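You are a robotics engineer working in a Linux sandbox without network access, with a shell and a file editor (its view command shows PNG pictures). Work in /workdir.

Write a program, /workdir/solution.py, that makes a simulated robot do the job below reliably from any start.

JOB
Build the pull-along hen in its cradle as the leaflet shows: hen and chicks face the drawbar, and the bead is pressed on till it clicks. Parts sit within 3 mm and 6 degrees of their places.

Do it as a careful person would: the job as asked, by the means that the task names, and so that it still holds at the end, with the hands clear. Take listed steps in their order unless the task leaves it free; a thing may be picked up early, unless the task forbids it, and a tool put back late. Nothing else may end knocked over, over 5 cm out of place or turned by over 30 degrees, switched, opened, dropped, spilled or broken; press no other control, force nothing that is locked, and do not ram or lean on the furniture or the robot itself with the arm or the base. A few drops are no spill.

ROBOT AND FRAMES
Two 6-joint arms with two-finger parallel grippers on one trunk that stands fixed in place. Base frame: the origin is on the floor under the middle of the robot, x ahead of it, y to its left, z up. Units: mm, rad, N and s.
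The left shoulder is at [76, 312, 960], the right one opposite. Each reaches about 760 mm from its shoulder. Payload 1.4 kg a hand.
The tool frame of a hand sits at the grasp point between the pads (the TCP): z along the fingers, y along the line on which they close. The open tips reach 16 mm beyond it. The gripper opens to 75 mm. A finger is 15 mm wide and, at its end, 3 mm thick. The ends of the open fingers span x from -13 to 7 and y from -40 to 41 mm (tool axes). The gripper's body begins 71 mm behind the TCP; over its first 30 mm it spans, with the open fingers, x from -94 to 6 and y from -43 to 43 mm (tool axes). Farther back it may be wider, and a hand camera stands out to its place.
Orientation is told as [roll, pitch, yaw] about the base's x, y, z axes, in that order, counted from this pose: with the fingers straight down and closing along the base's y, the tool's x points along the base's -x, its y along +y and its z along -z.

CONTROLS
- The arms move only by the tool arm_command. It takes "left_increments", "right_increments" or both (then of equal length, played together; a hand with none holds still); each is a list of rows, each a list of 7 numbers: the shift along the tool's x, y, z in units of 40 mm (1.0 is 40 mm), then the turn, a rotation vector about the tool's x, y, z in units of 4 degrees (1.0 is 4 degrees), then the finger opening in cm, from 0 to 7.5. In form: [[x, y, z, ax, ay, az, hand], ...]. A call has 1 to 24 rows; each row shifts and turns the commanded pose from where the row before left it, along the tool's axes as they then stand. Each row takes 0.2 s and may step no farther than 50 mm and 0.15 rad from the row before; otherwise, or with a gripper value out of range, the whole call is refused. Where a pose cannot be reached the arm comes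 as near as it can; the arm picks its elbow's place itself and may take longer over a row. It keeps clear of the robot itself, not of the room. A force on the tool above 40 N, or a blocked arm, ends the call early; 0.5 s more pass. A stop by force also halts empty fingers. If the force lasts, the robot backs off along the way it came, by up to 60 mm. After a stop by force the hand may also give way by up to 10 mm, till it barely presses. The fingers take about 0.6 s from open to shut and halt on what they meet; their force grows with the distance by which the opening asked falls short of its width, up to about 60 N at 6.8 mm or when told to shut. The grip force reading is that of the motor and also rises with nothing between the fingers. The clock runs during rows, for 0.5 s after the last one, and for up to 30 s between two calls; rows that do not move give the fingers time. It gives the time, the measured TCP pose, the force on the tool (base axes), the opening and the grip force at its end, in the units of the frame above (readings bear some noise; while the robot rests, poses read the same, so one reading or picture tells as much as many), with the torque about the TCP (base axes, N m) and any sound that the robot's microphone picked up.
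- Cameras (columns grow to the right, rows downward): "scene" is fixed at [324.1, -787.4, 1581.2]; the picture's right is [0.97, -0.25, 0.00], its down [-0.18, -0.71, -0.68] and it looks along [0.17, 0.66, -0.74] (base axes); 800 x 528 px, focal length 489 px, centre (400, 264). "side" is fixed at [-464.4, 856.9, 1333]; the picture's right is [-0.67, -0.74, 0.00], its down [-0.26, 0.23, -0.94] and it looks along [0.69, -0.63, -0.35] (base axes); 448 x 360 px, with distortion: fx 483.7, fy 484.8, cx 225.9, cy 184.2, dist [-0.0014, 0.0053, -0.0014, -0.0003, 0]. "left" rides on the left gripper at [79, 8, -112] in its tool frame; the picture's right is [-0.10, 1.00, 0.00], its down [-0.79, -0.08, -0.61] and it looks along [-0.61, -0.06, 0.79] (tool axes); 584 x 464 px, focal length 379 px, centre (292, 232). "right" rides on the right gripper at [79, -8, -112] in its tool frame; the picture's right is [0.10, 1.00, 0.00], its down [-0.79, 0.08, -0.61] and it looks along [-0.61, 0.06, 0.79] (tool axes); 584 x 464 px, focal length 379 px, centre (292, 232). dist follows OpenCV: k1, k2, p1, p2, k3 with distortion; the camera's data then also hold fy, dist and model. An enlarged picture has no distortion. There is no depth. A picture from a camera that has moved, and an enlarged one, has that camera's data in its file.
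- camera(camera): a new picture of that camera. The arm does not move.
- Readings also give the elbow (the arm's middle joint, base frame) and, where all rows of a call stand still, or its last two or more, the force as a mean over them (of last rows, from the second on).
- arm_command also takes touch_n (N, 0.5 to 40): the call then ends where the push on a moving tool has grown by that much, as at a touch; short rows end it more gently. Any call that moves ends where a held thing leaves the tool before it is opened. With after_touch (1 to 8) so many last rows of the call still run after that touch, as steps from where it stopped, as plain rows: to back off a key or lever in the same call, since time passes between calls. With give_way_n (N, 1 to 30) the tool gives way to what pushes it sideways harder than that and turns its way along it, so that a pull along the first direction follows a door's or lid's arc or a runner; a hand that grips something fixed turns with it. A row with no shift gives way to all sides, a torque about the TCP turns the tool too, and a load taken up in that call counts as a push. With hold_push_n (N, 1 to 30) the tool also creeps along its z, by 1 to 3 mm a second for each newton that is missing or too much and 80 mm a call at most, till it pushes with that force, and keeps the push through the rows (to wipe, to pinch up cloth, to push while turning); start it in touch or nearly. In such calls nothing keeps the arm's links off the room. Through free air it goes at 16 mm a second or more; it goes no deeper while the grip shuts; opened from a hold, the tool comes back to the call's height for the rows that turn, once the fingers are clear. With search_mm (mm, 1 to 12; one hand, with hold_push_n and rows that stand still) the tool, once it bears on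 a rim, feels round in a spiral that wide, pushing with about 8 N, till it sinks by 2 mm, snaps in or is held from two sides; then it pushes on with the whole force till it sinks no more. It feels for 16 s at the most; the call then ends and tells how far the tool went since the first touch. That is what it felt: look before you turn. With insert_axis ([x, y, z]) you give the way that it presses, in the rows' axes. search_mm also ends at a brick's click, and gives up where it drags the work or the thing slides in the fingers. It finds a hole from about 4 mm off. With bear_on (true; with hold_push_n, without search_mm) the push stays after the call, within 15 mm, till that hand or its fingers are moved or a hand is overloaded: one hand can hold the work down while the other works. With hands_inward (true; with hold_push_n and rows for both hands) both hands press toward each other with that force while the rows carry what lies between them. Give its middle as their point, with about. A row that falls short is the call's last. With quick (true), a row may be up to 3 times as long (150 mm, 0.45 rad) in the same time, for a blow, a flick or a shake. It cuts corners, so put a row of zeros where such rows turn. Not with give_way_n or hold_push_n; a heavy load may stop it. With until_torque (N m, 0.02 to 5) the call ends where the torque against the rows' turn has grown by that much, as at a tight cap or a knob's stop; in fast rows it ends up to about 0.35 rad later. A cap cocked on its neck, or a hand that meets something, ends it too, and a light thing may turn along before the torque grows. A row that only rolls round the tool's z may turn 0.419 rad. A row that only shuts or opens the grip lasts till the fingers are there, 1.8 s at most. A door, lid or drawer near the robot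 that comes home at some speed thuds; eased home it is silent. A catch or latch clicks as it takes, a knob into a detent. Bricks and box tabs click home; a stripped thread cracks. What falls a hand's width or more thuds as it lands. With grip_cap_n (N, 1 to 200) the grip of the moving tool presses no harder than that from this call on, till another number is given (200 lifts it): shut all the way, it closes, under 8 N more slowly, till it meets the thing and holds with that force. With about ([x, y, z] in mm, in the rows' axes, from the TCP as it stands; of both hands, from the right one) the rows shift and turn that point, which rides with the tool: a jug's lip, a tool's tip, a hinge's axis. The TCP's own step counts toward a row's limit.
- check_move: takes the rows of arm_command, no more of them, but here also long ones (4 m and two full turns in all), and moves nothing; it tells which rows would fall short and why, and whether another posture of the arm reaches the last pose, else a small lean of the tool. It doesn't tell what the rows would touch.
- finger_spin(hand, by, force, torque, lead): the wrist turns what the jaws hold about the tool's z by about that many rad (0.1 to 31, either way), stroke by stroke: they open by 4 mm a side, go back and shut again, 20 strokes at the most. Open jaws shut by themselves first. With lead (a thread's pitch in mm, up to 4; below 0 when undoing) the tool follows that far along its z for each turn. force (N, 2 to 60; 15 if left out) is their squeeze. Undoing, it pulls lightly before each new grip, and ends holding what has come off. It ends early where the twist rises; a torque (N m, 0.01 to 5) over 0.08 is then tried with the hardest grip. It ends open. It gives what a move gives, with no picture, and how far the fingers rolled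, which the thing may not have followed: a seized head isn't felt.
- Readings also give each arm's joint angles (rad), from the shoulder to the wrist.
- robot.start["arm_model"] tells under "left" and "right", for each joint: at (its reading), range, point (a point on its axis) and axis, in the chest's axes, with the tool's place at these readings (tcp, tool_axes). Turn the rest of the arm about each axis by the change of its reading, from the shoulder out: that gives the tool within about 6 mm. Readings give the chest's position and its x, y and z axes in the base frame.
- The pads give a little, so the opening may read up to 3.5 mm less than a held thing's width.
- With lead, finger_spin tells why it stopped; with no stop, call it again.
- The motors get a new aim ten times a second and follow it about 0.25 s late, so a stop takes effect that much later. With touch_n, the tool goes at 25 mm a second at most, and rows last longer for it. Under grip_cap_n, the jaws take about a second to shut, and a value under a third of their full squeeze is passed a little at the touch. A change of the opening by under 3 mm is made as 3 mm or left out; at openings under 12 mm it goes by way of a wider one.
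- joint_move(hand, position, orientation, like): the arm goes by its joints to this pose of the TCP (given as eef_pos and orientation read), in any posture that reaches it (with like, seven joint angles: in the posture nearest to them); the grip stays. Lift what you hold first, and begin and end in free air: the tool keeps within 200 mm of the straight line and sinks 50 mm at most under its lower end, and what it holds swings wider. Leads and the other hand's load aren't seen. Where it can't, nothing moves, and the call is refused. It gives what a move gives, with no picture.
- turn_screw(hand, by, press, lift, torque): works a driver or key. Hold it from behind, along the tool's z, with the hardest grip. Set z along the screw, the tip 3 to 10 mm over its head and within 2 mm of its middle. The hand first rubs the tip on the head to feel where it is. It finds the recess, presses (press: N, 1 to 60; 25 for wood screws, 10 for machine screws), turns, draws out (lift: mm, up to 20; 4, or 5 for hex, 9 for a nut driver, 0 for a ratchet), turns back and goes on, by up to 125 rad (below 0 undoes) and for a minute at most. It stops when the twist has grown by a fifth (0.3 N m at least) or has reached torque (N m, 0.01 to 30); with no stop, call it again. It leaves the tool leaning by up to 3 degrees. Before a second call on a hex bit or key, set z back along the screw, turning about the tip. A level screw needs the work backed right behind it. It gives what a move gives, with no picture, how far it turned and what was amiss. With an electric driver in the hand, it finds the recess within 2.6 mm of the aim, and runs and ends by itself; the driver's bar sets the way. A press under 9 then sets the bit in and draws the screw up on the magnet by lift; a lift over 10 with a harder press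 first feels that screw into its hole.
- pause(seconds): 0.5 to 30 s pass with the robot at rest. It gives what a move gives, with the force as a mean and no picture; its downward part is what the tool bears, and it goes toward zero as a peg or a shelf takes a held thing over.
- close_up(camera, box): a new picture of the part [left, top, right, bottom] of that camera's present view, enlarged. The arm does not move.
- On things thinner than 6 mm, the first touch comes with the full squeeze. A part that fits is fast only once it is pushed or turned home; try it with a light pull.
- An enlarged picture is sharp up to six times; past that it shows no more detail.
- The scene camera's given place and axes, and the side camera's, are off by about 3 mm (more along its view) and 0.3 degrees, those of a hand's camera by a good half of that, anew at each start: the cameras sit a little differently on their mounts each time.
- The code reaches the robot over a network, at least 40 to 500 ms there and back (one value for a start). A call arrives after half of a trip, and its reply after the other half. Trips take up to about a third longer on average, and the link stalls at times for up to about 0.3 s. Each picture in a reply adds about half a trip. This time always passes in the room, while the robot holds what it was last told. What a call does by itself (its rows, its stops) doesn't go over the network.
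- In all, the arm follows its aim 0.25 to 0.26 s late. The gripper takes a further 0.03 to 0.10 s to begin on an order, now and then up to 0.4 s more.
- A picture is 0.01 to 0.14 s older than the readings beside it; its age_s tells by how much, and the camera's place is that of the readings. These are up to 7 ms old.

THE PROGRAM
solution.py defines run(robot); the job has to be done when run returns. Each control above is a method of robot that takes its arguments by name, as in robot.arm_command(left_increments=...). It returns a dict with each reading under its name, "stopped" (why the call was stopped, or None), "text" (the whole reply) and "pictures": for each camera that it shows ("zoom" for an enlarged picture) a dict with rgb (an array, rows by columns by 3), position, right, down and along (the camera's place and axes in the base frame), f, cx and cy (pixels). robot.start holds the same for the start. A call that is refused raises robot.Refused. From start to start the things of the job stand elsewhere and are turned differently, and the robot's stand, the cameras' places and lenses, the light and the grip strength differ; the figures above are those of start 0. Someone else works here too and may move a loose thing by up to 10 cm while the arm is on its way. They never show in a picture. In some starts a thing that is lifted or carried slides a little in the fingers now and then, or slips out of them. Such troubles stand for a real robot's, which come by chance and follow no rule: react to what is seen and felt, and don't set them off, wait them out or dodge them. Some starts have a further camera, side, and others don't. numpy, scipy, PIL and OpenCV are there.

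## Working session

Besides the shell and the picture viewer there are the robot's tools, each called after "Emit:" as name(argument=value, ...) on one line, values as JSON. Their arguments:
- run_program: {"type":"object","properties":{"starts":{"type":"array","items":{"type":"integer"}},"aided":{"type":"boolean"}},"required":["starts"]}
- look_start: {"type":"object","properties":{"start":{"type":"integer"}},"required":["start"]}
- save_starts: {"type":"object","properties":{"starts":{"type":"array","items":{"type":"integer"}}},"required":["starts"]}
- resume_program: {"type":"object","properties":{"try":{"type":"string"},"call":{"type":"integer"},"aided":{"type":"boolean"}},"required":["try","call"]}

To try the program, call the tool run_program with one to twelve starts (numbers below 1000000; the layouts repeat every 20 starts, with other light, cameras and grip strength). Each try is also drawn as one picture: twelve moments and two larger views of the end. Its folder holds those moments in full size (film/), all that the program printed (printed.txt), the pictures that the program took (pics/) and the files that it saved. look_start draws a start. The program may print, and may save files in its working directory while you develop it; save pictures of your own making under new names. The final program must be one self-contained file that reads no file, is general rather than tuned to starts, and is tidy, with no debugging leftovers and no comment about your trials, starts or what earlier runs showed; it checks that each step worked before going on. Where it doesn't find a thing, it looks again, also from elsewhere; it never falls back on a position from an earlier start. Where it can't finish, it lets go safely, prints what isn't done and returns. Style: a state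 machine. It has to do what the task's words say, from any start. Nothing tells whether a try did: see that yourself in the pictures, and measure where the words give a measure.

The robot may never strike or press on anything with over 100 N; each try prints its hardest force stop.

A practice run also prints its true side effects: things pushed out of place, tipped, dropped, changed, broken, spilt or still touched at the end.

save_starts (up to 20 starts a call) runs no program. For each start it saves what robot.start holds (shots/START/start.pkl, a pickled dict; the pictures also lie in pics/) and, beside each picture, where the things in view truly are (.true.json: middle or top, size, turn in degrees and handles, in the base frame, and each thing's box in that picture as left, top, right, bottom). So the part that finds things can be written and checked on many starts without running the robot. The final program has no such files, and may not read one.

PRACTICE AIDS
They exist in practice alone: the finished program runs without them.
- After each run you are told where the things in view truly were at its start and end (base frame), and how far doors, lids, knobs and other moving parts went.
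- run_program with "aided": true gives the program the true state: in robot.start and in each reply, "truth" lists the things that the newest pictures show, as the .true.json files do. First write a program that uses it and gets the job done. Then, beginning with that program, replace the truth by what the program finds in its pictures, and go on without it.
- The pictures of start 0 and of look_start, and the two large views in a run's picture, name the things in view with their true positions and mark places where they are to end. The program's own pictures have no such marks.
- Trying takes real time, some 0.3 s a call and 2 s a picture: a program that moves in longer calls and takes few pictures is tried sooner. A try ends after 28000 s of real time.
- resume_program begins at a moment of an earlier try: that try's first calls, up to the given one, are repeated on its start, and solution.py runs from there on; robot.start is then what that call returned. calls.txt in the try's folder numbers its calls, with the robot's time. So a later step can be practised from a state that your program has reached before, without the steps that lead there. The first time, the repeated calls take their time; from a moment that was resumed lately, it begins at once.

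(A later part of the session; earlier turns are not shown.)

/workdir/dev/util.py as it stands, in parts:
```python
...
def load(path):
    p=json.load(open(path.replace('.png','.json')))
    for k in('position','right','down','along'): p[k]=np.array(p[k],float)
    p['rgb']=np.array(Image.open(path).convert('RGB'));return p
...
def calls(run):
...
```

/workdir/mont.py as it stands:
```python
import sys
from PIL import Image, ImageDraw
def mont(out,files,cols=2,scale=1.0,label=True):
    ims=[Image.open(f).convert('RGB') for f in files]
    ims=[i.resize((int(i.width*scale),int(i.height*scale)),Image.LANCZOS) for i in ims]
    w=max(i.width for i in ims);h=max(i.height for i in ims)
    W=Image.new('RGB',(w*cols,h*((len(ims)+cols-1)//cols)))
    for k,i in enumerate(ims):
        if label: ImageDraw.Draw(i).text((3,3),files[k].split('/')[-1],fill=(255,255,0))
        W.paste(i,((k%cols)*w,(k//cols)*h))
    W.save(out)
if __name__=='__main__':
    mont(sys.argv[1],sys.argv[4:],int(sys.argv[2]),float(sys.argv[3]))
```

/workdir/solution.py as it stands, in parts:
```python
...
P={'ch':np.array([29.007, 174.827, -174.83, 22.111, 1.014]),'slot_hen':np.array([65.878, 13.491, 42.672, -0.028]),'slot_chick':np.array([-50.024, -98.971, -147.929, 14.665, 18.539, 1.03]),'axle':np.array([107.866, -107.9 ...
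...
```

```bash
cd /workdir && cat dev/models.py dev/devparts.py dev/devhooks.py dev/rec.py dev/mk.py dev/util.py dev/shapefit.py dev/shapeopt.py; python3 -c "
import pickle;P=pickle.load(open('dev/params.pkl','rb'))
import numpy as np
np.set_printoptions(precision=1,suppress=True,linewidth=200)
for k,v in P.items(): print(k,np.array(v).round(1).tolist() if not isinstance(v,dict) else v)"
```

```text
def tenoned(o,width,depth):
    o=np.array(o,float);o[0,1]=o[-1,1]=0;w=width/2
    return np.vstack([o,[(-w,0),(-w,-depth+2),(-w+1.5,-depth),(w-1.5,-depth),(w,-depth+2),(w,0)]])
def along_x(y,z): return frame([0,y,z])@UPRIGHT
def make(name,P):
    s=Shape()
    if name=='chassis':
        hw,f,r,t,b=P['ch'];y,w,l,c=P['slot_hen'];sc=P['slot_chick']
        s.slab('green',[(-hw,r),(hw,r),(hw,f),(-hw,f)],-t,0,b,[(oblong(0,y,w,l),c)]+[(oblong(0,yy,sc[3],sc[4]),sc[5]) for yy in sc[:3]])
        yf,yr,z,ra,tip,c,hx,hr=P['axle']
        for yy in(yf,yr):
            s.turned('beech',[(ra,hw),(ra,tip-c),(ra-c,tip)],at=along_x(yy,z))
            s.turned('beech',[(ra-c,-tip),(ra,-tip+c),(ra,-hw)],at=along_x(yy,z))
        y,w,h,r,top,c=P['post']
        s.slab('beech',oblong(0,y,w,w),0,h).turned('beech',[(r,h),(r,top-c),(r-c,top)],16,at=frame([0,y,0]))
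    if name=='cradle':
        hw,hl,z0,z1,bw,b1,b0,bt,y1,y2,th,xo,tt=P['cradle']
        s.slab('cradle',oblong(0,0,2*hw,2*hl),z0,z1)
        for sg in(1,-1): s.slab('cradle',oblong(0,sg*(b1+b0)/2,2*bw,b1-b0),z1,bt)
        for y in(y1,y2):
            s.slab('cradle',oblong(0,y,2*xo,2*th),z1,tt,plain=True)
    if name=='wheel':
        R,w,b,rh,wh,bh,rb,cb=P['wheel']
        s.turned(['beech']*2+['red']*5+['beech']*6,[(rh-bh,-wh),(rh,-wh+bh),(rh,-w),(R-b,-w),(R,-w+b),(R,w-b),(R-b,w),(rh,w),(rh,wh-bh),(rh-bh,wh),(rb+cb,wh),(rb,wh-cb),(rb,-wh+cb),(rb+cb,-wh)] ,32,at=UPRIGHT,tube=True) if False else None
        s.turned(['beech']*2+['red']*5+['beech']*7,[(rh-bh,-wh),(rh,-wh+bh),(rh,-w),(R-b,-w),(R,-w+b),(R,w-b),(R-b,w),(rh,w),(rh,wh-bh),(rh-bh,wh),(rb+cb,wh),(rb,wh-cb),(rb,-wh+cb),(rb+cb,-wh)] ,32,at=UPRIGHT,tube=True)
    if name=='pin':
        R,h0,h1,b,r,c=P['pin']
        s.turned('walnut',[(r-c,0),(r,c),(r,h0),(R-b,h0),(R,h0+b),(R,h1-b),(R-b,h1)])
    if name=='bar':
        o=P['bar'];t,b,q,c,y,r,c2=P['barh']
        o=np.vstack([o[1:],o[1:-1][::-1]*[-1,1]])
        s.slab('walnut',o,0,t,b,[(oblong(0,0,q,q),c),(circle(0,y,r,16),c2)])
    if name=='bead': s.turned('bead',P['bead'],24)
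    if name in('teal','orange','blue','comb'):
        s.slab('red' if name=='comb' else name,tenoned(P[name],11,11 if name=='comb' else 14),-5,5,.8,at=UPRIGHT)
    if name=='chick':
        t,b,ey,ez,er=P['chickx']
        o=np.array(P['chick']);o[0,1]=o[-1,1]=0
        s.slab('yellow',o,-t,t,b,at=UPRIGHT).slab('yellow',oblong(0,-7.5,17,15),-6,6,at=UPRIGHT,plain=True)
        s.slab('dark',circle(ey,ez,er,10),-t-.1,t+.1,at=UPRIGHT)
        s.slab('orange',[(18,37),(25,34),(18,31)],-3,3,at=UPRIGHT,plain=True)
    if name=='wing':
        t,b,y,r,c=P['wingx']
        s.slab('walnut',P['wing'],-t,t,b,[(circle(y,0,r,16),c),(circle(-y,0,r,16),c)],at=UPRIGHT)
    if name=='hen':
        t,ti,b,y1,y2,z,r,tip,c,ey,ez,er=P['henx'];o=np.array(P['hen']);o[0,1]=o[-1,1]=0;o[10,1]=o[9,1];o[15,1]=o[14,1]
        s.slab('birch',o,ti,t,b,at=UPRIGHT).slab('birch',o,-t,-ti,b,at=UPRIGHT)
        k=P['sock'];w=k[4]/2
        def notch(y,z): return [(y+w,z),(y+w,z-14),(y-w,z-14),(y-w,z)]
        core=np.vstack([o[:10],notch(k[0],o[9,1]),o[10:15]]+[notch(y,o[14,1]) for y in k[1:4]]+[o[15:]])
        s.slab('beech',core,-ti,ti,at=UPRIGHT)
        s.slab('birch',oblong(0,-7.5,41,15),-5.5,5.5,at=UPRIGHT,plain=True)
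        for y in(y1,y2):
            s.turned('beech',[(r,t),(r,tip-c),(r-c,tip)],16,at=along_x(y,z)).turned('beech',[(r-c,-tip),(r,-tip+c),(r,-t)],16,at=along_x(y,z))
        s.slab('dark',circle(ey,ez,er,12),-t-.1,t+.1,at=UPRIGHT)
        for n,pt in(('beak','yellow'),('wattle','red')): s.slab(pt,P[n][:-1],-P[n][-1,0],P[n][-1,0],at=UPRIGHT)
    if name in('tray1','tray2'):
        x0,x1,y0,y1,h=P[name];s.slab('board',[(x0,y0),(x1,y0),(x1,y1),(x0,y1)],0,h)
    return s.done()
FING=np.array([[16,-5,6,0,2.5],[6,-14,6.5,.3,4.5],[-5,-22,7,.7,7.5],[-15,-29,7,1,12],[-25,-39,7,1.5,17],[-35,-52,7.5,2,24],[-45,-70,8,2.5,32],[-52,-92,8,3,37],[-66,-92,8,3,37]],float)
def finger(F,sg):
    return Shape().loft('dark',[(wound([(x0,sg*y0),(x1,sg*y0),(x1,sg*y1),(x0,sg*y1)],1),z) for z,x0,x1,y0,y1 in F[::-1]]).done()
_make=make
def make(name,P):
    if name=='fingerA': return finger(P['finger'],1)
    if name=='fingerB': return finger(P['finger'],-1)
    if name=='palm': return Shape().slab('dark',oblong(-44,0,102,100),-100,-58,plain=True).done()
    return _make(name,P)

FING=np.array([[16,-4,6,0,2.5],[6,-12,6.5,.3,4],[-5,-21,7,.7,6],[-15,-29,7,1,9],[-25,-39,7,1.5,13],[-35,-52,7.5,2,17.5],[-45,-70,8,2.5,22],[-52,-92,8,3,24],[-66,-92,8,3,24]],float)
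P.setdefault('finger',FING)
SHAPES={n:make(n,P) for n in('chassis','cradle','tray1','tray2','bar','bead','wheel','pin','hen','teal','orange','blue','comb','wing','chick','fingerA','fingerB','palm')}
def _limb(r,l): return Shape().turned('dark',[(r*.6,-r),(r,-r*.4),(r,l+r*.4),(r*.6,l+r)],8,plain=True).done()
LIMBS=[_limb(42,264),_limb(36,252),_limb(34,74)]
MOTOR=Shape().turned('dark',[(32,-200),(32,-100)],8,at=frame([-44,0,0]),plain=True).done()
def arm_bodies(arm):
    T=arm.pose;pts,ax,R=arm.chain.joints(arm.q);E=T@inv(R)
    out=[(SHAPES['fingerA'],T@frame([0,arm.gap/2,0])),(SHAPES['fingerB'],T@frame([0,-arm.gap/2,0])),(SHAPES['palm'],T),(MOTOR,T)]
    return out+[(s,frame(pts[k+1],tool_axes(pts[k+2]-pts[k+1],ax[1]))) for k,s in enumerate(LIMBS)]

import sys,pickle,time,os
np.set_printoptions(precision=2,suppress=True,linewidth=220)
def overlay(view,bodies,s=1,which=None,gamma=.75):
    D=Drawing(view,bodies);im=cv2.resize((255*(np.clip(view.rgb,0,255)/255)**gamma).astype(np.uint8),None,fx=s,fy=s,interpolation=cv2.INTER_CUBIC)
    for i in(which if which is not None else range(len(bodies))):
        e=D.edges(i,4,3000)
        for p,o in zip(e['pixel'],e['outline']): cv2.circle(im,tuple(np.round(((p+.5)*s-.5)*16).astype(int)),9,(255,0,255) if o else (0,255,255),-1,cv2.LINE_AA,4)
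    return im
def six(v): return np.r_[v[:3],np.degrees(v[3:])]
DEV=dict(n=0,shots=[],save=True,tag='')
def nameof(n): return getattr(n,'kind',None) or getattr(n,'side',None) or getattr(n,'name','?')
_snap=Cell.snap
def _flush(cell):
    if DEV.get('last') and DEV['save']:
        (cam,view),n,tag,st=DEV.pop('last');view.pose=cam.pose if st==[a.read.tobytes() for a in cell.arms.values()] else view.pose
        owners,bodies=cell.bodies()
        DEV['shots'].append(dict(n=n,cam=cam.name,pose=view.pose,balance=cam.balance,tag=tag,bodies=[(nameof(o),next((k for k,v in SHAPES.items() if v is s),None),T) for o,(s,T) in zip(owners,bodies)],
            arms={h:dict(pose=a.pose,read=a.read,gap=a.gap) for h,a in cell.arms.items()}))
def snap(self,name,around=None):
    _flush(self);shot=_snap(self,name,around);DEV['n']+=1;DEV['cell']=self
    DEV['last']=(shot,DEV['n'],DEV['tag'],[a.read.tobytes() for a in self.arms.values()]);return shot
Cell.snap=snap
_send=Arm._send
def send(self,rows,**kw):
    if 'cell' in DEV: _flush(DEV['cell'])
    r=_send(self,rows,**kw)
    if r: print('    STOP',self.side,r[:110])
    return r
Arm._send=send
_fit=Cell.fit
def fit(self,shot,node,*a,**k):
    t=time.process_time();f=_fit(self,shot,node,*a,**k)
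    print(f"    #{DEV['n']} {shot[0].name} {nameof(node)} exp {f.expected} cnt {f.count} sup {f.support:.2f} d",six(offset(f.start,f.pose)),'sd',six(np.sqrt(np.diag(np.linalg.inv(f.information+f.prior))))[:3],f'{time.process_time()-t:.1f}s');return f
Cell.fit=fit
def devrun(body):
    def run(robot):
        out=sys.stdout;sys.stdout=open('log.txt','w',buffering=1);robot=Recorder(robot)
        try: body(robot)
        except BaseException:
            import traceback;traceback.print_exc(file=sys.stdout);print(traceback.format_exc()[-600:],file=out)
        finally:
            if 'cell' in DEV: _flush(DEV['cell'])
            robot.save();pickle.dump(DEV['shots'],open('shots.pkl','wb'));sys.stdout=out
    return run
def truth_frames(robot):
    d={}
    tr=robot.start['truth'];tr=tr['things'] if isinstance(tr,dict) else tr
    for x in tr: d.setdefault(x['name'],[]).append(x)
    return d
def layout(P):
    L=[]
    for x,y in[(0,0),(0,-94),(70,0),(70,-94)]: L.append(('wheel',1,frame([x,y,33+P['layw'][0]])))
    for y in(25,-23,-71,-119): L.append(('pin',1,frame([-75,y,6])))
    for n,(x,y) in zip(['hen','teal','orange','blue','comb','wing','wing','chick','chick','chick'],P['lay2']):
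        L.append((n,2,frame([x,y,P['tray2'][4]+(2+P['layw'][1] if n=='wing' else 0)],turn(X,3) if n=='blue' else None)))
    return L
def populate(cell,G,bead=None):
    flat=lambda mm,deg: spread([mm,mm,.3],[.02,.02,deg])
    cell.chassis=cell.add('chassis',None,frame([550.2,-100.1,796.7]),flat(.5,.2));cell.add('cradle',cell.chassis,frame(),spread(.01,.01))
    cell.trays={1:cell.add('tray1',None,G[0],flat(.7,.4)),2:cell.add('tray2',None,G[1],flat(.7,.4))};cell.parts={}
    for n,g,T in layout(P): cell.parts.setdefault(n,[]).append(cell.add(n,cell.trays[g],T,spread(.5,1.5)))
    cell.parts['bar']=[cell.add('bar',None,G[2],flat(1,1))]
    if bead is not None: cell.parts['bead']=[cell.add('bead',None,frame([*bead,740]),flat(5,.01))]
def ori(pitch=0,yaw=0,lean=0):
    return turn(Z,yaw)@turn(Y,-pitch)@turn(X,lean)@HAND_DOWN
def jgo(a,goal,**kw):
    q1,room=a.solve(goal)
    if room<0: print('   OUT OF REACH',room)
    n=int(np.ceil(max(np.abs(q1-a.q).max()/.1,1)))
    a.drive([a.chain.tool(a.q+(q1-a.q)*k/n) for k in range(1,n+1)],pace=40)


class Recorder:
    """dev only: logs all calls"""
    def __init__(self, robot):
        self.robot = robot; self.start = robot.start; self.Refused = robot.Refused; self.log = []; self.npic = 0; self.tag = ''
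        self.log.append(('start', {}, self.strip(robot.start), '', 0))
    def strip(self, r):
        o = {k: v for k, v in r.items() if k != 'pictures'}
        o['pictures'] = {c: {k: v for k, v in p.items() if k != 'rgb'} for c, p in r.get('pictures', {}).items()}
        return o
    def __getattr__(self, name):
        def call(**kw):
            r = getattr(self.robot, name)(**kw)
            if r.get('pictures'): self.npic += 1
            self.log.append((name, kw, self.strip(r), self.tag, self.npic))
            return r
        return call
    def save(self):
        import pickle
        pickle.dump(self.log, open('calls.pkl', 'wb'))
"python3 dev/mk.py exp.py : builds a dev solution.py"
import sys,pickle,os,numpy as np
os.chdir('/workdir')
def text(extra=(),mid=()):
    P=pickle.load(open('/workdir/dev/params.pkl','rb'));R=lambda f:open('/workdir/'+f).read()
    ps='\nP={'+','.join(f'{k!r}:np.array({np.round(v,3).tolist()})' for k,v in P.items())+'}\n'
    m=R('dev/models.py').replace('FING=','FING0=')
    return ''.join(map(R,['src/a_math.py','src/b_kin.py','src/c_shape.py']))+ps+m+''.join(map(R,['dev/devparts.py','src/e_vision.py','src/f_belief.py','src/g_arm.py','src/h_cell.py',*mid,'dev/rec.py','dev/devhooks.py',*extra]))
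if __name__=='__main__':
    sys.path.insert(0,'dev');os.chdir('dev');import shapefit;os.chdir('..')
    G={st:[g.round(5).tolist() for g in shapefit.tray_truth(st)] for st in range(20)}
    key={tuple(shapefit.truth(st)['walnut drawbar'][0]['centre'][:2]):G[st] for st in range(20)}
    t=text(sys.argv[1:])+'\nTRAYS='+repr(key)+'\n';compile(t,'solution.py','exec');open('solution.py','w').write(t)
import json,glob,pickle,numpy as np,cv2
from PIL import Image
np.set_printoptions(precision=2,suppress=True,linewidth=200)
NAMES=['ch0','ch1','ch2','ch3','hen','bar','fa','fb','wa','wb','ca','cb','wh','pin']
def load(path):
    p=json.load(open(path.replace('.png','.json')))
    for k in('position','right','down','along'): p[k]=np.array(p[k],float)
    p['rgb']=np.array(Image.open(path).convert('RGB'));return p
def zoom(st,n): return load(sorted(glob.glob(f'/workdir/runs/006_start{st}/pics/*_zoom.png'))[NAMES.index(n)])
def proj(p,P):
    q=np.asarray(P,float)-p['position'];z=q@p['along']
    return np.stack([p['cx']+p['f']*(q@p['right'])/z,p['cy']+p['f']*(q@p['down'])/z],-1)
def back(p,uv,O,n):
    uv=np.atleast_2d(uv);d=np.outer((uv[:,0]-p['cx'])/p['f'],p['right'])+np.outer((uv[:,1]-p['cy'])/p['f'],p['down'])+p['along']
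    t=((np.asarray(O)-p['position'])@n)/(d@n);return p['position']+d*t[:,None]
def rect(p,O,a,b,ar,br,s=6,grid=10,gamma=.8):
    A=np.arange(ar[0],ar[1],1/s);B=np.arange(br[1],br[0],-1/s)
    P=np.asarray(O)+A[None,:,None]*np.asarray(a)+B[:,None,None]*np.asarray(b)
    uv=(proj(p,P)-.5).astype(np.float32)
    im=cv2.remap(p['rgb'],uv[...,0],uv[...,1],cv2.INTER_CUBIC)
    im=(255*(im/255.)**gamma).astype(np.uint8);o=im.copy()
    for x in range(int(np.ceil(ar[0]/grid))*grid,int(ar[1])+1,grid):
        u=int(round((x-ar[0])*s));cv2.line(o,(u,0),(u,im.shape[0]),(0,255,255),1)
    for y in range(int(np.ceil(br[0]/grid))*grid,int(br[1])+1,grid):
        v=int(round((br[1]-y)*s));cv2.line(o,(0,v),(im.shape[1],v),(0,255,255),1)
    im=cv2.addWeighted(im,.72,o,.28,0)
    for x in range(int(np.ceil(ar[0]/grid))*grid,int(ar[1])+1,grid): cv2.putText(im,str(x),(int((x-ar[0])*s)+2,12),0,.38,(255,255,0),1)
    for y in range(int(np.ceil(br[0]/grid))*grid,int(br[1])+1,grid): cv2.putText(im,str(y),(2,int((br[1]-y)*s)-2),0,.38,(255,255,0),1)
    return im
def tile(ims,cols,out):
    w=max(i.shape[1] for i in ims);h=max(i.shape[0] for i in ims)
    W=np.zeros((h*((len(ims)+cols-1)//cols),w*cols,3),np.uint8)
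    for k,i in enumerate(ims): W[(k//cols)*h:(k//cols)*h+i.shape[0],(k%cols)*w:(k%cols)*w+i.shape[1]]=i
    Image.fromarray(W).save(out)
def truth(st):
    d={}
    for x in json.load(open(f'/workdir/shots/{st%20}/pics/000_scene.true.json'))['things']: d.setdefault(x['name'],[]).append(x)
    return d
def Rz(a):
    a=np.radians(a);return np.array([[np.cos(a),-np.sin(a),0],[np.sin(a),np.cos(a),0],[0,0,1]])
import sys;sys.path.insert(0,'/workdir/src')
def calls(run):
    "list of (name, kw, reply, tag, picture-with-rgb or None)"
    log=pickle.load(open(f'/workdir/runs/{run}/calls.pkl','rb'));files=[f for f in sorted(glob.glob(f'/workdir/runs/{run}/pics/*.png'),key=lambda f:int(f.split('/')[-1].split('_')[0])) if not f.split('/')[-1].startswith('000')]
    out=[];k=0;last=None
    for name,kw,r,tag,n in log:
        if 'left_eef_pos' in r: last=r
        f=None
        if name in('camera','close_up'): f=files[k];k+=1
        out.append(dict(name=name,kw=kw,r=r,state=last,tag=tag,file=f))
    return out
import sys,time
from util import *
import util
src=''.join(open(f).read() for f in('../src/a_math.py','../src/b_kin.py','../src/c_shape.py','../src/e_vision.py','simple.py','models.py'));exec(src)
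def overlay(view,bodies,s=1,which=None,gamma=.75):
    D=Drawing(view,bodies);im=cv2.resize((255*(np.clip(view.rgb,0,255)/255)**gamma).astype(np.uint8),None,fx=s,fy=s,interpolation=cv2.INTER_CUBIC)
    for i in(which if which is not None else range(len(bodies))):
        e=D.edges(i,3,3000)
        for p,o in zip(e['pixel'],e['outline']): cv2.circle(im,tuple(np.round(((p+.5)*s-.5)*16).astype(int)),10,(255,0,255) if o else (0,255,255),-1,cv2.LINE_AA,4)
    return im
def tray_truth(st):
    d=truth(st);out=[]
    for names,loc in((['red wheel','walnut linchpin'],[(0,0),(0,-94),(70,0),(70,-94),(-75,25),(-75,-23),(-75,-71),(-75,-119)]),(['wooden hen','walnut wing','red comb','teal tail feather','orange tail feather','blue tail feather'],[(0,0),(-150,3.26),(-150,-72.8),(-150,69.25),(-75,75),(-75,1.72),(-75,-72.14)])):
        W=np.array([x['centre'][:2] for n in names for x in d[n]]);L=np.array(loc,float)
        a,b=L-L.mean(0),W-W.mean(0);an=np.degrees(np.arctan2(np.sum(a[:,0]*b[:,1]-a[:,1]*b[:,0]),np.sum(a*b)))
        R=Rz(an);out.append(frame(np.r_[W.mean(0)-R[:2,:2]@L.mean(0),740],R))
    b=d['walnut drawbar'][0];R=Rz(b['yaw']+90);out.append(frame(np.array(b['centre'])+R@[0,-20,-5],R))
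    return out
def layout(P):
    "name, shape, group, local pose"
    L=[('chassis','chassis',0,frame()),('cradle','cradle',0,frame()),('tray1','tray1',1,frame()),('tray2','tray2',2,frame()),('bar','bar',3,frame())]
    for x,y in[(0,0),(0,-94),(70,0),(70,-94)]: L.append(('wheel','wheel',1,frame([x,y,33+P['layw'][0]])))
    for y in(25,-23,-71,-119): L.append(('pin','pin',1,frame([-75,y,6])))
    for n,(x,y) in zip(['hen','teal','orange','blue','comb','wing','wing','chick','chick','chick'],P['lay2']):
        L.append((n,n,2,frame([x,y,P['tray2'][4]+(2+P['layw'][1] if n=='wing' else 0)],turn(X,3) if n=='blue' else None)))
    return L
if __name__=='__main__':
    from params0 import P
    t=time.time();S={n:make(n,P) for n in set(l[1] for l in layout(P))};print(time.time()-t)
    ims=[]
    for st,n in((2,'ch0'),(2,'hen'),(2,'wh'),(2,'ca'),(2,'wa'),(2,'ch3')):
        G=[frame([550,-100,796])]+tray_truth(st)
        t=time.time();ims.append(overlay(View(zoom(st,n)),[(S[s],G[g]@T) for _,s,g,T in layout(P)]));print(time.time()-t)
    tile(ims,2,'/tmp/a.png')
from shapefit import *
import os,scipy.sparse as sp
def balance_of(st):
    p=load(f'/workdir/shots/{st}/pics/000_scene.png');v=View(p)
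    c=v.sample(v.project(np.array([[x,y,740.] for x in range(400,800,25) for y in range(-300,120,25)]))[None])[0]
    h=np.linalg.norm(hues(c),axis=1);c=c[(c.mean(1)>np.percentile(c.mean(1),50))];m=np.median(c,0);return m.mean()/m*[1.03,1,.97]
DEP={'chassis':['ch','slot_hen','slot_chick','axle','post'],'cradle':['cradle'],'wheel':['wheel'],'pin':['pin'],'bar':['bar','barh'],'teal':['teal'],'orange':['orange'],'blue':['blue'],'comb':['comb'],'chick':['chick','chickx'],'wing':['wing','wingx'],'hen':['hen','henx','sock','beak','wattle'],'tray1':['tray1'],'tray2':['tray2'],'bead':['bead']}
def save(P,f='params.pkl'): pickle.dump(P,open(f,'wb'))
def optimise(P,views,cams,poses,bodies_of,sched,free,shape_sigma=1.5,P0=None):
    """views: list of (View, camkey, basepose); cams: key->[delta frame, sigma6]; poses: key->[T, T0, sigma6]; bodies_of(view idx,P)->list of (shape name, pose key, local T)"""
    P0=P0 or {k:v.copy() for k,v in P.items()}
    cols={};n=0
    for k in free: cols['P',k]=n;n+=P[k].size
    for k in cams: cols['C',k]=n;n+=6
    for k in poses: cols['T',k]=n;n+=6
    for reach,blur,width in sched:
        names=set(b[0] for i in range(len(views)) for b in bodies_of(i,P));S={s:make(s,P) for s in names}
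        dV={}
        for s in names:
            dV[s]=[]
            for k in DEP.get(s,[]):
                if k in free:
                    for j in range(P[k].size):
                        Q=dict(P);Q[k]=P[k].copy();Q[k].flat[j]+=.01;d=(make(s,Q).points-S[s].points)/.01
                        if np.abs(d).max()>1e-6: dV[s].append((cols['P',k]+j,d))
        Js=[];Ws=[];Ss=[];own=[]
        for i,(v,ck,base) in enumerate(views):
            v.pose=base@cams[ck][0];B=bodies_of(i,P);W=[(S[s],poses[k][0]@T) for s,k,T in B];D=Drawing(v,W)
            dL=[]
            for k in('lay2','layw'):
                if k in free:
                    for j in range(P[k].size):
                        Q=dict(P);Q[k]=P[k].copy();Q[k].flat[j]+=1;dL.append((cols['P',k]+j,[b[2][:3,3]-a[2][:3,3] for a,b in zip(B,bodies_of(i,Q))]))
            for b,(s,k,T) in enumerate(B):
                e=D.edges(b,6,500)
                if len(e['pixel'])<3: continue
                if width>2.5:
                    e={kk:x[e['outline']] for kk,x in e.items()}
                    if len(e['pixel'])<3: continue
                wh,sc=edge_candidates(v,e,reach,blur);J=np.zeros((len(wh),n),np.float32)
                r=motion_rows(v,W[b][1],e);ab=S[s].edges[e['edge']]
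                for c,d in dV[s]: J[:,c]=((d[ab[:,0]]*(1-e['share'][:,None])+d[ab[:,1]]*e['share'][:,None])*r[:,:3]).sum(1)
                for c,d in dL: J[:,c]=r[:,:3]@(T[:3,:3].T@d[b])
                J[:,cols['T',k]:cols['T',k]+6]=motion_rows(v,poses[k][0],dict(e,point=place(T,e['point'])))
                J[:,cols['C',ck]:cols['C',ck]+6]=-motion_rows(v,v.pose,dict(e,point=place(inv(v.pose)@W[b][1],e['point'])))
                Js.append(sp.csr_matrix(J));Ws.append(wh);Ss.append(sc);own+=[s]*len(wh)
        J=sp.vstack(Js).tocsr().astype(float);wh=np.vstack(Ws);sc=np.vstack(Ss);own=np.array(own)
        pri=np.zeros(n);r0=np.zeros(n)
        for k in free: c=cols['P',k];pri[c:c+P[k].size]=1/(shape_sigma*(5 if k in('cradle','tray1','tray2','lay2') else 1))**2;r0[c:c+P[k].size]=(P0[k]-P[k]).ravel()
        for k,(d,s) in cams.items(): c=cols['C',k];pri[c:c+6]=1/np.array(s)**2;r0[c:c+6]=offset(d,frame())
        for k,(T,T0,s) in poses.items(): c=cols['T',k];pri[c:c+6]=1/np.array(s)**2;r0[c:c+6]=offset(T,T0)
        x=np.zeros(n)
        for wd in np.geomspace(max(width,reach*.6),width,6):
            m,w=match(wh,sc,J@x,wd);w=w/(.5*wd+.7)**2*.5
            H=(J.T@sp.diags(w)@J).toarray()+np.diag(pri);x=x+np.linalg.solve(H,J.T@(w*m)+pri*(r0-x))
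        m,w=match(wh,sc,J@x,1.5)
        print(reach,width,' '.join(f'{s}:{np.mean((np.abs(m)<1)[own==s]):.2f}' for s in sorted(names) if (own==s).any()),flush=True)
        for k in free: c=cols['P',k];P[k]=P[k]+x[c:c+P[k].size].reshape(P[k].shape)
        for k in cams: c=cols['C',k];cams[k][0]=nudged(cams[k][0],x[c:c+6])
        for k in poses: c=cols['T',k];poses[k][0]=nudged(poses[k][0],x[c:c+6])
    return P
if __name__=='__main__':
    from params0 import P
    P['tray2'][:]=[-248,28,-115,100,22];P['cradle'][:2]=[34,197];P['tray1'][:]=[-97,93,-142,40,22];P['lay2'][7:,0]=-220;P['lay2'][7:,1]=[65,-7,-77]
    views=[];cams={};poses={};meta=[];r=np.radians
    S={n:make(n,P) for n in set(l[1] for l in layout(P))}
    for st in(2,7,11,15,5,13):
        bal=balance_of(st);G=[frame([550,-100,796])]+tray_truth(st)
        for g,T in enumerate(G): poses[st,g]=[T,T,[[1,1,3,1e-4,1e-4,r(.3)],[.2,.2,.05,1e-4,1e-4,r(.15)],[.2,.2,.05,1e-4,1e-4,r(.15)],[.5,.5,.05,1e-4,1e-4,r(.5)]][g]]
        sh=[]
        for n in NAMES:
            v=View(zoom(st,n),balance=bal);views.append((v,st,v.pose.copy()));meta.append(st)
            if n in('fa','fb','wa','ca','cb','wh'):
                D=Drawing(v,[(S[s],G[g]@T) for _,s,g,T in layout(P)]);E=[D.edges(i) for i in range(5,len(D.bodies))];e={k:np.concatenate([x[k] for x in E]) for k in E[0]}
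                sh.append(best_shift(v,e,45)[0]/v.f)
        a=np.median(sh,0);print(st,bal,a*1e3)
        cams[st]=[frame(R=rot([a[1],-a[0],0])),[3,3,5,r(.3),r(.3),r(.3)]]
    def bodies_of(i,P): return [(s,(meta[i],g),T) for _,s,g,T in layout(P)]
    P0={k:v.copy() for k,v in P.items()}
    optimise(P,views,cams,poses,bodies_of,[(20,2,6),(12,1.5,4)],['lay2','tray1','tray2'],P0=P0)
    optimise(P,views,cams,poses,bodies_of,[(16,1.5,4),(10,1.5,3),(6,1,2),(4,1,1.5),(3,1,1),(3,1,1)],[k for k in P if k!='bead'],P0=P0)
    save(P);pickle.dump((cams,poses),open('scenefit.pkl','wb'))
    for k,v in P.items(): print(k,np.round(v,1).tolist())
    for st in cams: print(st,poses[st,0][0][:3,3],yaw_of(poses[st,0][0]),offset(frame(),cams[st][0])*[1,1,1,57,57,57])
    S={n:make(n,P) for n in set(l[1] for l in layout(P))};ims=[]
    for st,n in((2,'ch0'),(2,'hen'),(7,'wh'),(2,'ca'),(11,'fb'),(15,'ch3')):
        i=meta.index(st)+NAMES.index(n);v,ck,base=views[i];v.pose=base@cams[ck][0]
        ims.append(overlay(v,[(S[s],poses[k][0]@T) for s,k,T in bodies_of(i,P)]))
    tile(ims,2,'/tmp/a.png')
ch [29.0, 174.8, -174.8, 22.1, 1.0]
slot_hen [65.9, 13.5, 42.7, -0.0]
slot_chick [-50.0, -99.0, -147.9, 14.7, 18.5, 1.0]
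axle [107.9, -107.9, -11.0, 8.0, 73.0, 1.8, 63.5, 3.3]
post [154.8, 10.0, 9.6, 4.0, 20.0, 1.0]
cradle [32.0, 194.8, -56.3, -48.6, 19.6, 186.8, 160.1, -14.0, 24.0, -62.0, 8.0, 38.0, -10.0]
wheel [28.0, 7.0, 2.0, 14.1, 12.0, -0.0, 8.5, 1.2]
pin [6.5, 18.5, 34.5, 2.0, 3.8, 1.2]
bar [[14.0, -15.0], [14.0, -16.0], [12.0, 42.1], [10.4, 48.1], [6.0, 52.5], [-0.0, 54.1]]
barh [8.8, 0.0, 10.9, -0.0, 42.1, 4.0, -0.0]
bead [[6.0, 0.0], [9.5, 3.0], [11.0, 7.5], [11.5, 12.0], [11.0, 16.5], [9.5, 21.0], [6.0, 24.0]]
teal [[7.4, 1.5], [7.0, 15.2], [8.5, 31.3], [8.3, 41.6], [4.3, 51.8], [-2.8, 60.7], [-6.8, 60.0], [-11.3, 49.7], [-12.9, 39.4], [-10.8, 28.0], [-8.2, 17.1], [-7.3, 9.1], [-8.0, 1.5]]
orange [[7.6, 1.5], [5.4, 16.9], [3.5, 32.0], [-0.4, 43.2], [-8.2, 51.7], [-19.5, 56.9], [-22.7, 54.5], [-22.5, 44.3], [-19.8, 34.2], [-13.8, 23.7], [-9.9, 16.0], [-8.2, 9.6], [-7.7, 1.5]]
blue [[6.0, 1.5], [3.8, 12.7], [-0.0, 23.5], [-3.6, 30.9], [-10.6, 38.4], [-21.1, 41.9], [-32.4, 39.8], [-33.7, 36.1], [-29.7, 28.6], [-24.4, 22.4], [-14.0, 14.5], [-9.9, 8.0], [-9.0, 1.5]]
comb [[13.7, 1.0], [19.4, 9.6], [17.4, 15.6], [12.3, 16.7], [7.4, 12.6], [5.4, 20.6], [0.4, 23.7], [-4.6, 20.6], [-6.8, 12.7], [-11.6, 16.6], [-16.6, 15.6], [-18.6, 9.3], [-13.4, 1.0]]
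chick [[9.6, 1.0], [17.6, 6.2], [19.0, 16.2], [15.9, 25.0], [18.2, 33.9], [18.7, 37.8], [14.4, 44.5], [6.8, 46.5], [-0.2, 42.9], [-3.0, 35.7], [-2.1, 26.7], [-10.8, 23.5], [-21.1, 26.6], [-19.0, 16.6], [-17.0, 8.3], [-11.7, 1.0]]
chickx [7.0, 1.0, 10.3, 37.1, 1.5]
wing [[28.3, -6.6], [29.3, 2.8], [22.2, 14.0], [8.1, 17.0], [-11.9, 11.0], [-28.8, 12.0], [-22.5, -4.0], [-11.7, -15.5], [5.3, -18.0], [20.3, -14.5]]
wingx [5.0, 1.0, 13.0, 2.1, -1.7]
hen [[27.5, 1.0], [26.1, 10.8], [40.1, 18.7], [51.9, 33.5], [57.9, 52.5], [57.9, 71.7], [55.8, 88.5], [59.7, 98.9], [59.0, 113.3], [52.9, 122.6], [26.9, 122.0], [21.8, 110.3], [18.7, 95.2], [11.7, 83.4], [1.5, 78.5], [-59.0, 78.0], [-58.3, 53.4], [-52.1, 33.4], [-40.0, 18.4], [-26.2, 10.5], [-28.3, 1.0]]
henx [10.4, 5.3, 0.8, 18.0, -8.0, 46.5, 3.5, 25.0, 1.2, 45.1, 105.0, 3.0]
sock [38.0, -3.4, -20.8, -38.8, 10.8]
beak [[59.0, 112.5], [72.7, 105.3], [59.8, 99.7], [4.0, 0.0]]
wattle [[59.6, 98.7], [63.3, 97.5], [66.6, 89.6], [61.9, 84.5], [56.3, 88.2], [3.0, 0.0]]
tray1 [-105.0, 94.9, -142.0, 48.0, 16.9]
tray2 [-244.1, 25.8, -111.3, 98.6, 21.9]
lay2 [[0.8, -6.3], [-74.1, 77.5], [-74.1, 9.5], [-74.2, -57.4], [-149.1, 69.2], [-149.1, 3.4], [-149.1, -72.5], [-219.1, 64.6], [-219.1, -3.3], [-219.1, -71.3]]
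layw [-0.5, 1.5, 0.0]
```

View /workdir/runs/010_start7/film.png

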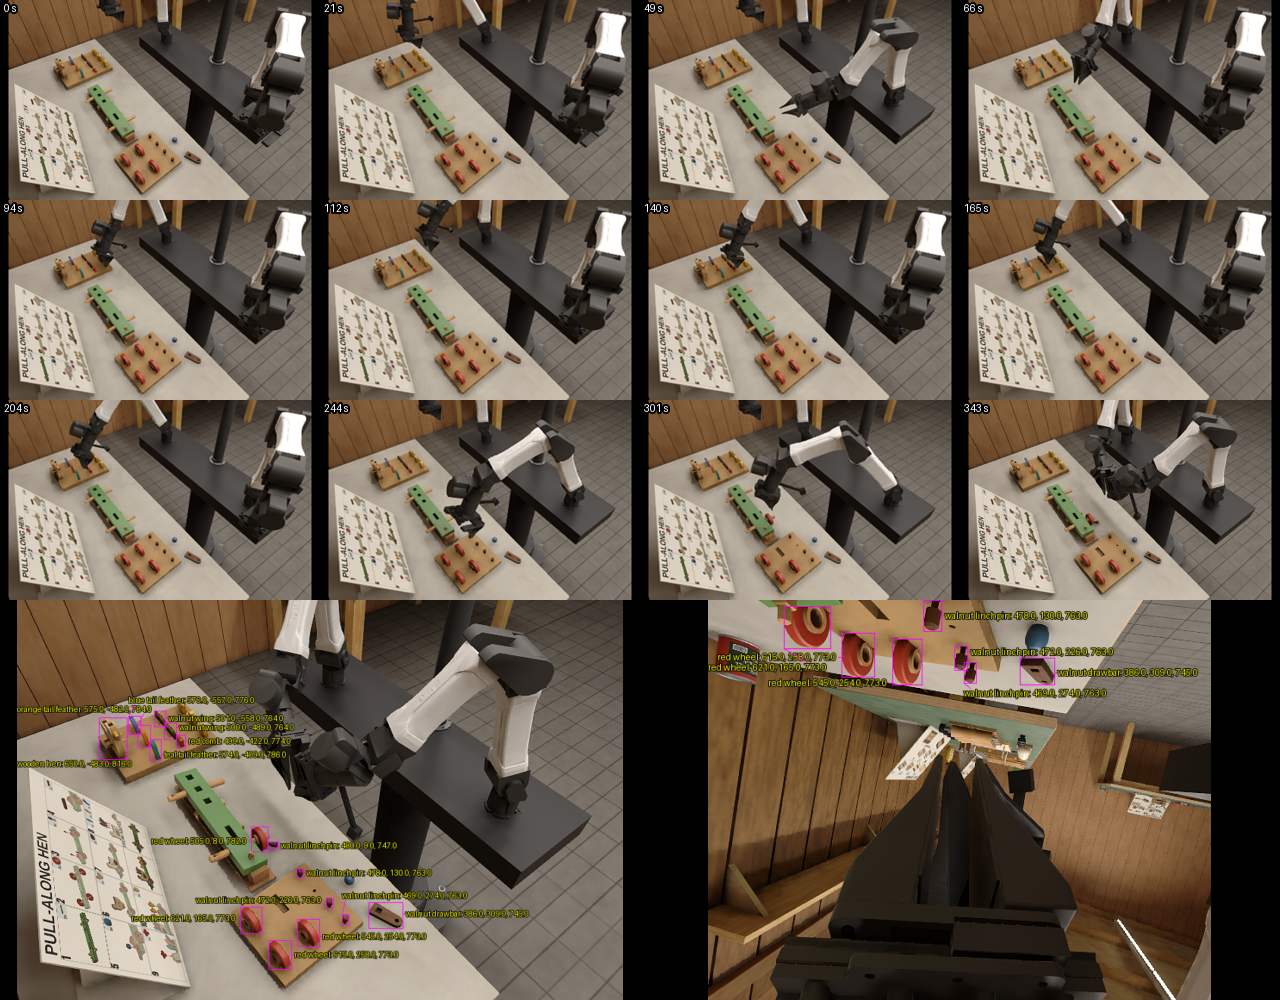

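```bash
cd /workdir/dev && python3 -c "
from util import *
C=calls('010_start7');k=0
for i,c in enumerate(C):
    if c['file']: k+=1;print(k,i,c['tag'],c['file'].split('/')[-1],end=' | ')
"
```

```text
1 2  002_left.png | 2 4  005_left.png | 3 6  007_left.png | 4 9  011_right.png | 5 11  014_right.png | 6 13  016_right.png | 7 17 fingers 021_left.png | 8 18 fingers 022_zoom.png | 9 20 fingers 024_left.png | 10 21 fingers 026_zoom.png | 11 23 fingers 028_left.png | 12 24 fingers 029_zoom.png | 13 26 fingers 032_zoom.png | 14 28 fingers 034_zoom.png | 15 30 fingers 036_zoom.png | 16 33 fingers 040_zoom.png | 17 37 fingers 045_right.png | 18 38 fingers 046_zoom.png | 19 40 fingers 049_right.png | 20 41 fingers 050_zoom.png | 21 43 fingers 052_right.png | 22 44 fingers 053_zoom.png | 23 46 fingers 056_zoom.png | 24 48 fingers 058_zoom.png | 25 50 fingers 060_zoom.png | 26 53 fingers 064_zoom.png | 27 58  071_right.png | 28 62  075_right.png | 29 66  080_right.png | 30 67 show chick 081_zoom.png | 31 68 show chick 082_zoom.png | 32 71  085_right.png | 33 81  097_right.png | 34 84  100_right.png | 35 89  106_right.png | 36 96  114_right.png | 37 100  119_right.png | 38 101 show comb 120_zoom.png | 39 102 show comb 121_zoom.png | 40 106  125_right.png | 41 115  135_right.png | 42 118  139_right.png | 43 123  144_right.png | 44 130  152_right.png | 45 134  156_right.png | 46 135 show wing 157_zoom.png | 47 136 show wing 158_zoom.png | 48 139  162_right.png | 49 149  173_right.png | 50 152  176_right.png | 51 157  182_right.png | 52 164  189_right.png | 53 168  194_right.png | 54 169 show teal 195_zoom.png | 55 170 show teal 196_zoom.png | 56 177  203_right.png | 57 187  214_right.png | 58 190  218_right.png | 59 195  223_right.png | 60 199  227_right.png | 61 203  232_right.png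 | 62 204 show hen 233_zoom.png | 63 205 show hen 234_zoom.png | 64 212  241_right.png | 65 220  250_right.png | 66 223  253_right.png | 67 229  260_left.png | 68 236  267_left.png | 69 240  271_left.png | 70 241 show wheel 272_zoom.png | 71 242 show wheel 273_zoom.png | 72 250  282_left.png | 73 263  296_left.png | 74 266  299_left.png | 75 271  305_left.png | 76 278  312_left.png | 77 282  316_left.png | 78 283 show pin 317_zoom.png | 79 284 show pin 318_zoom.png | 80 293  328_left.png | 81 301  336_left.png | 82 304  340_left.png | 83 306  342_zoom.png | 84 326  363_zoom.png | 
```

```bash
cd /workdir && P=runs/010_start7/pics; python3 mont.py /tmp/a.png 3 0.9 $P/114_right.png $P/119_right.png $P/120_zoom.png $P/152_right.png $P/156_right.png $P/162_right.png && python3 mont.py /tmp/b.png 3 0.65 $P/082_zoom.png $P/121_zoom.png $P/158_zoom.png $P/273_zoom.png $P/318_zoom.png $P/342_zoom.png
```

```text
(no output)
```

View /tmp/a.png

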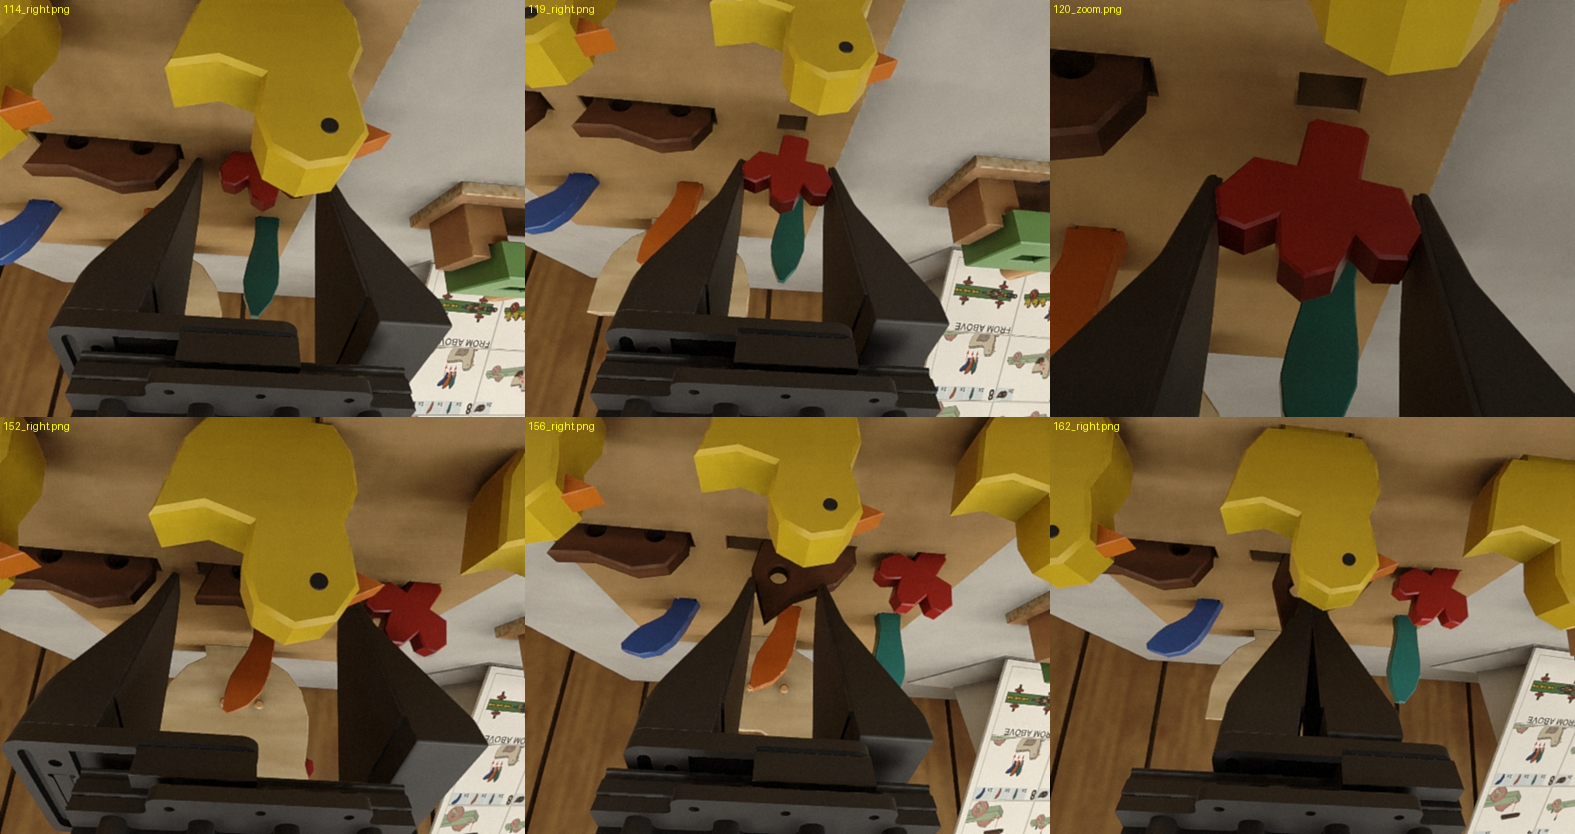

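View /tmp/b.png

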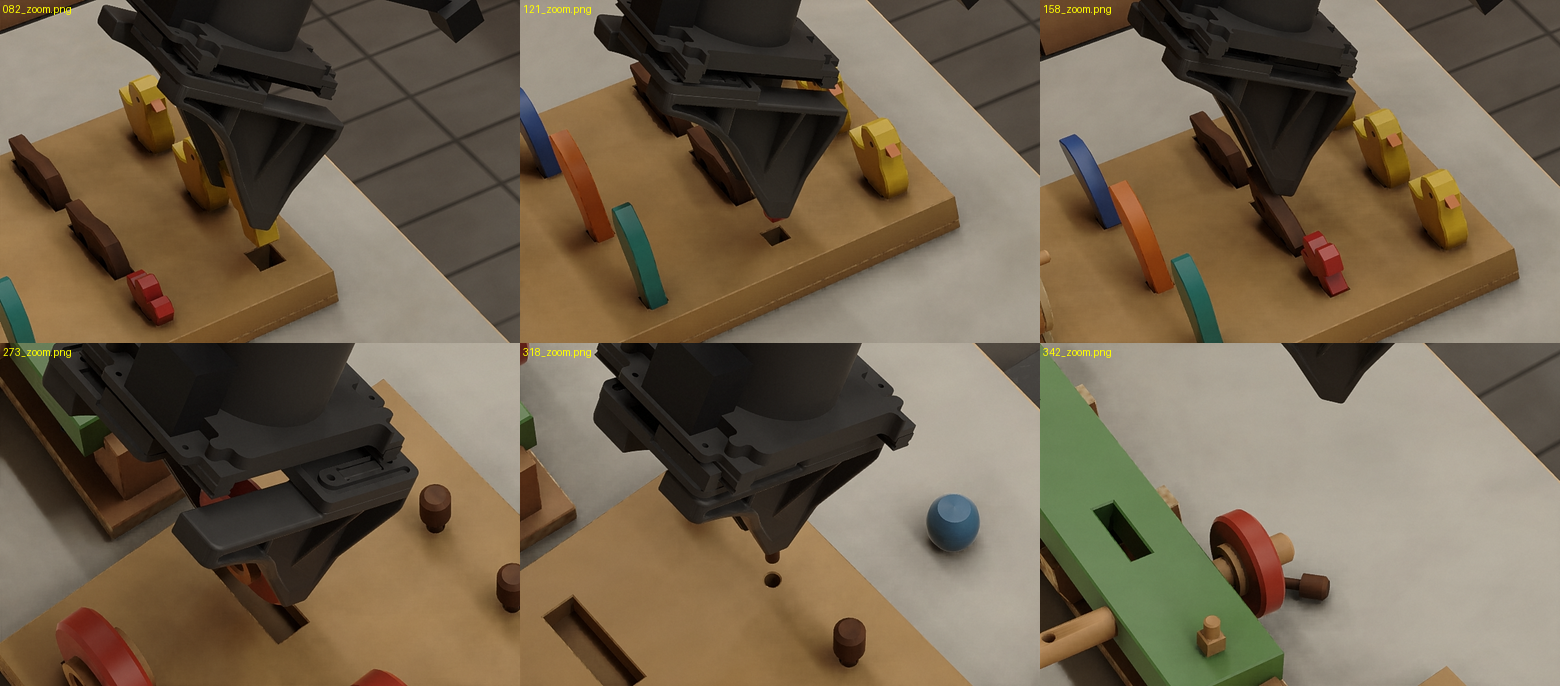

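```bash
cd /workdir && P=runs/010_start7/pics; python3 mont.py /tmp/a.png 3 0.9 $P/282_left.png $P/296_left.png $P/299_left.png $P/328_left.png $P/336_left.png $P/340_left.png
```

```text
(no output)
```

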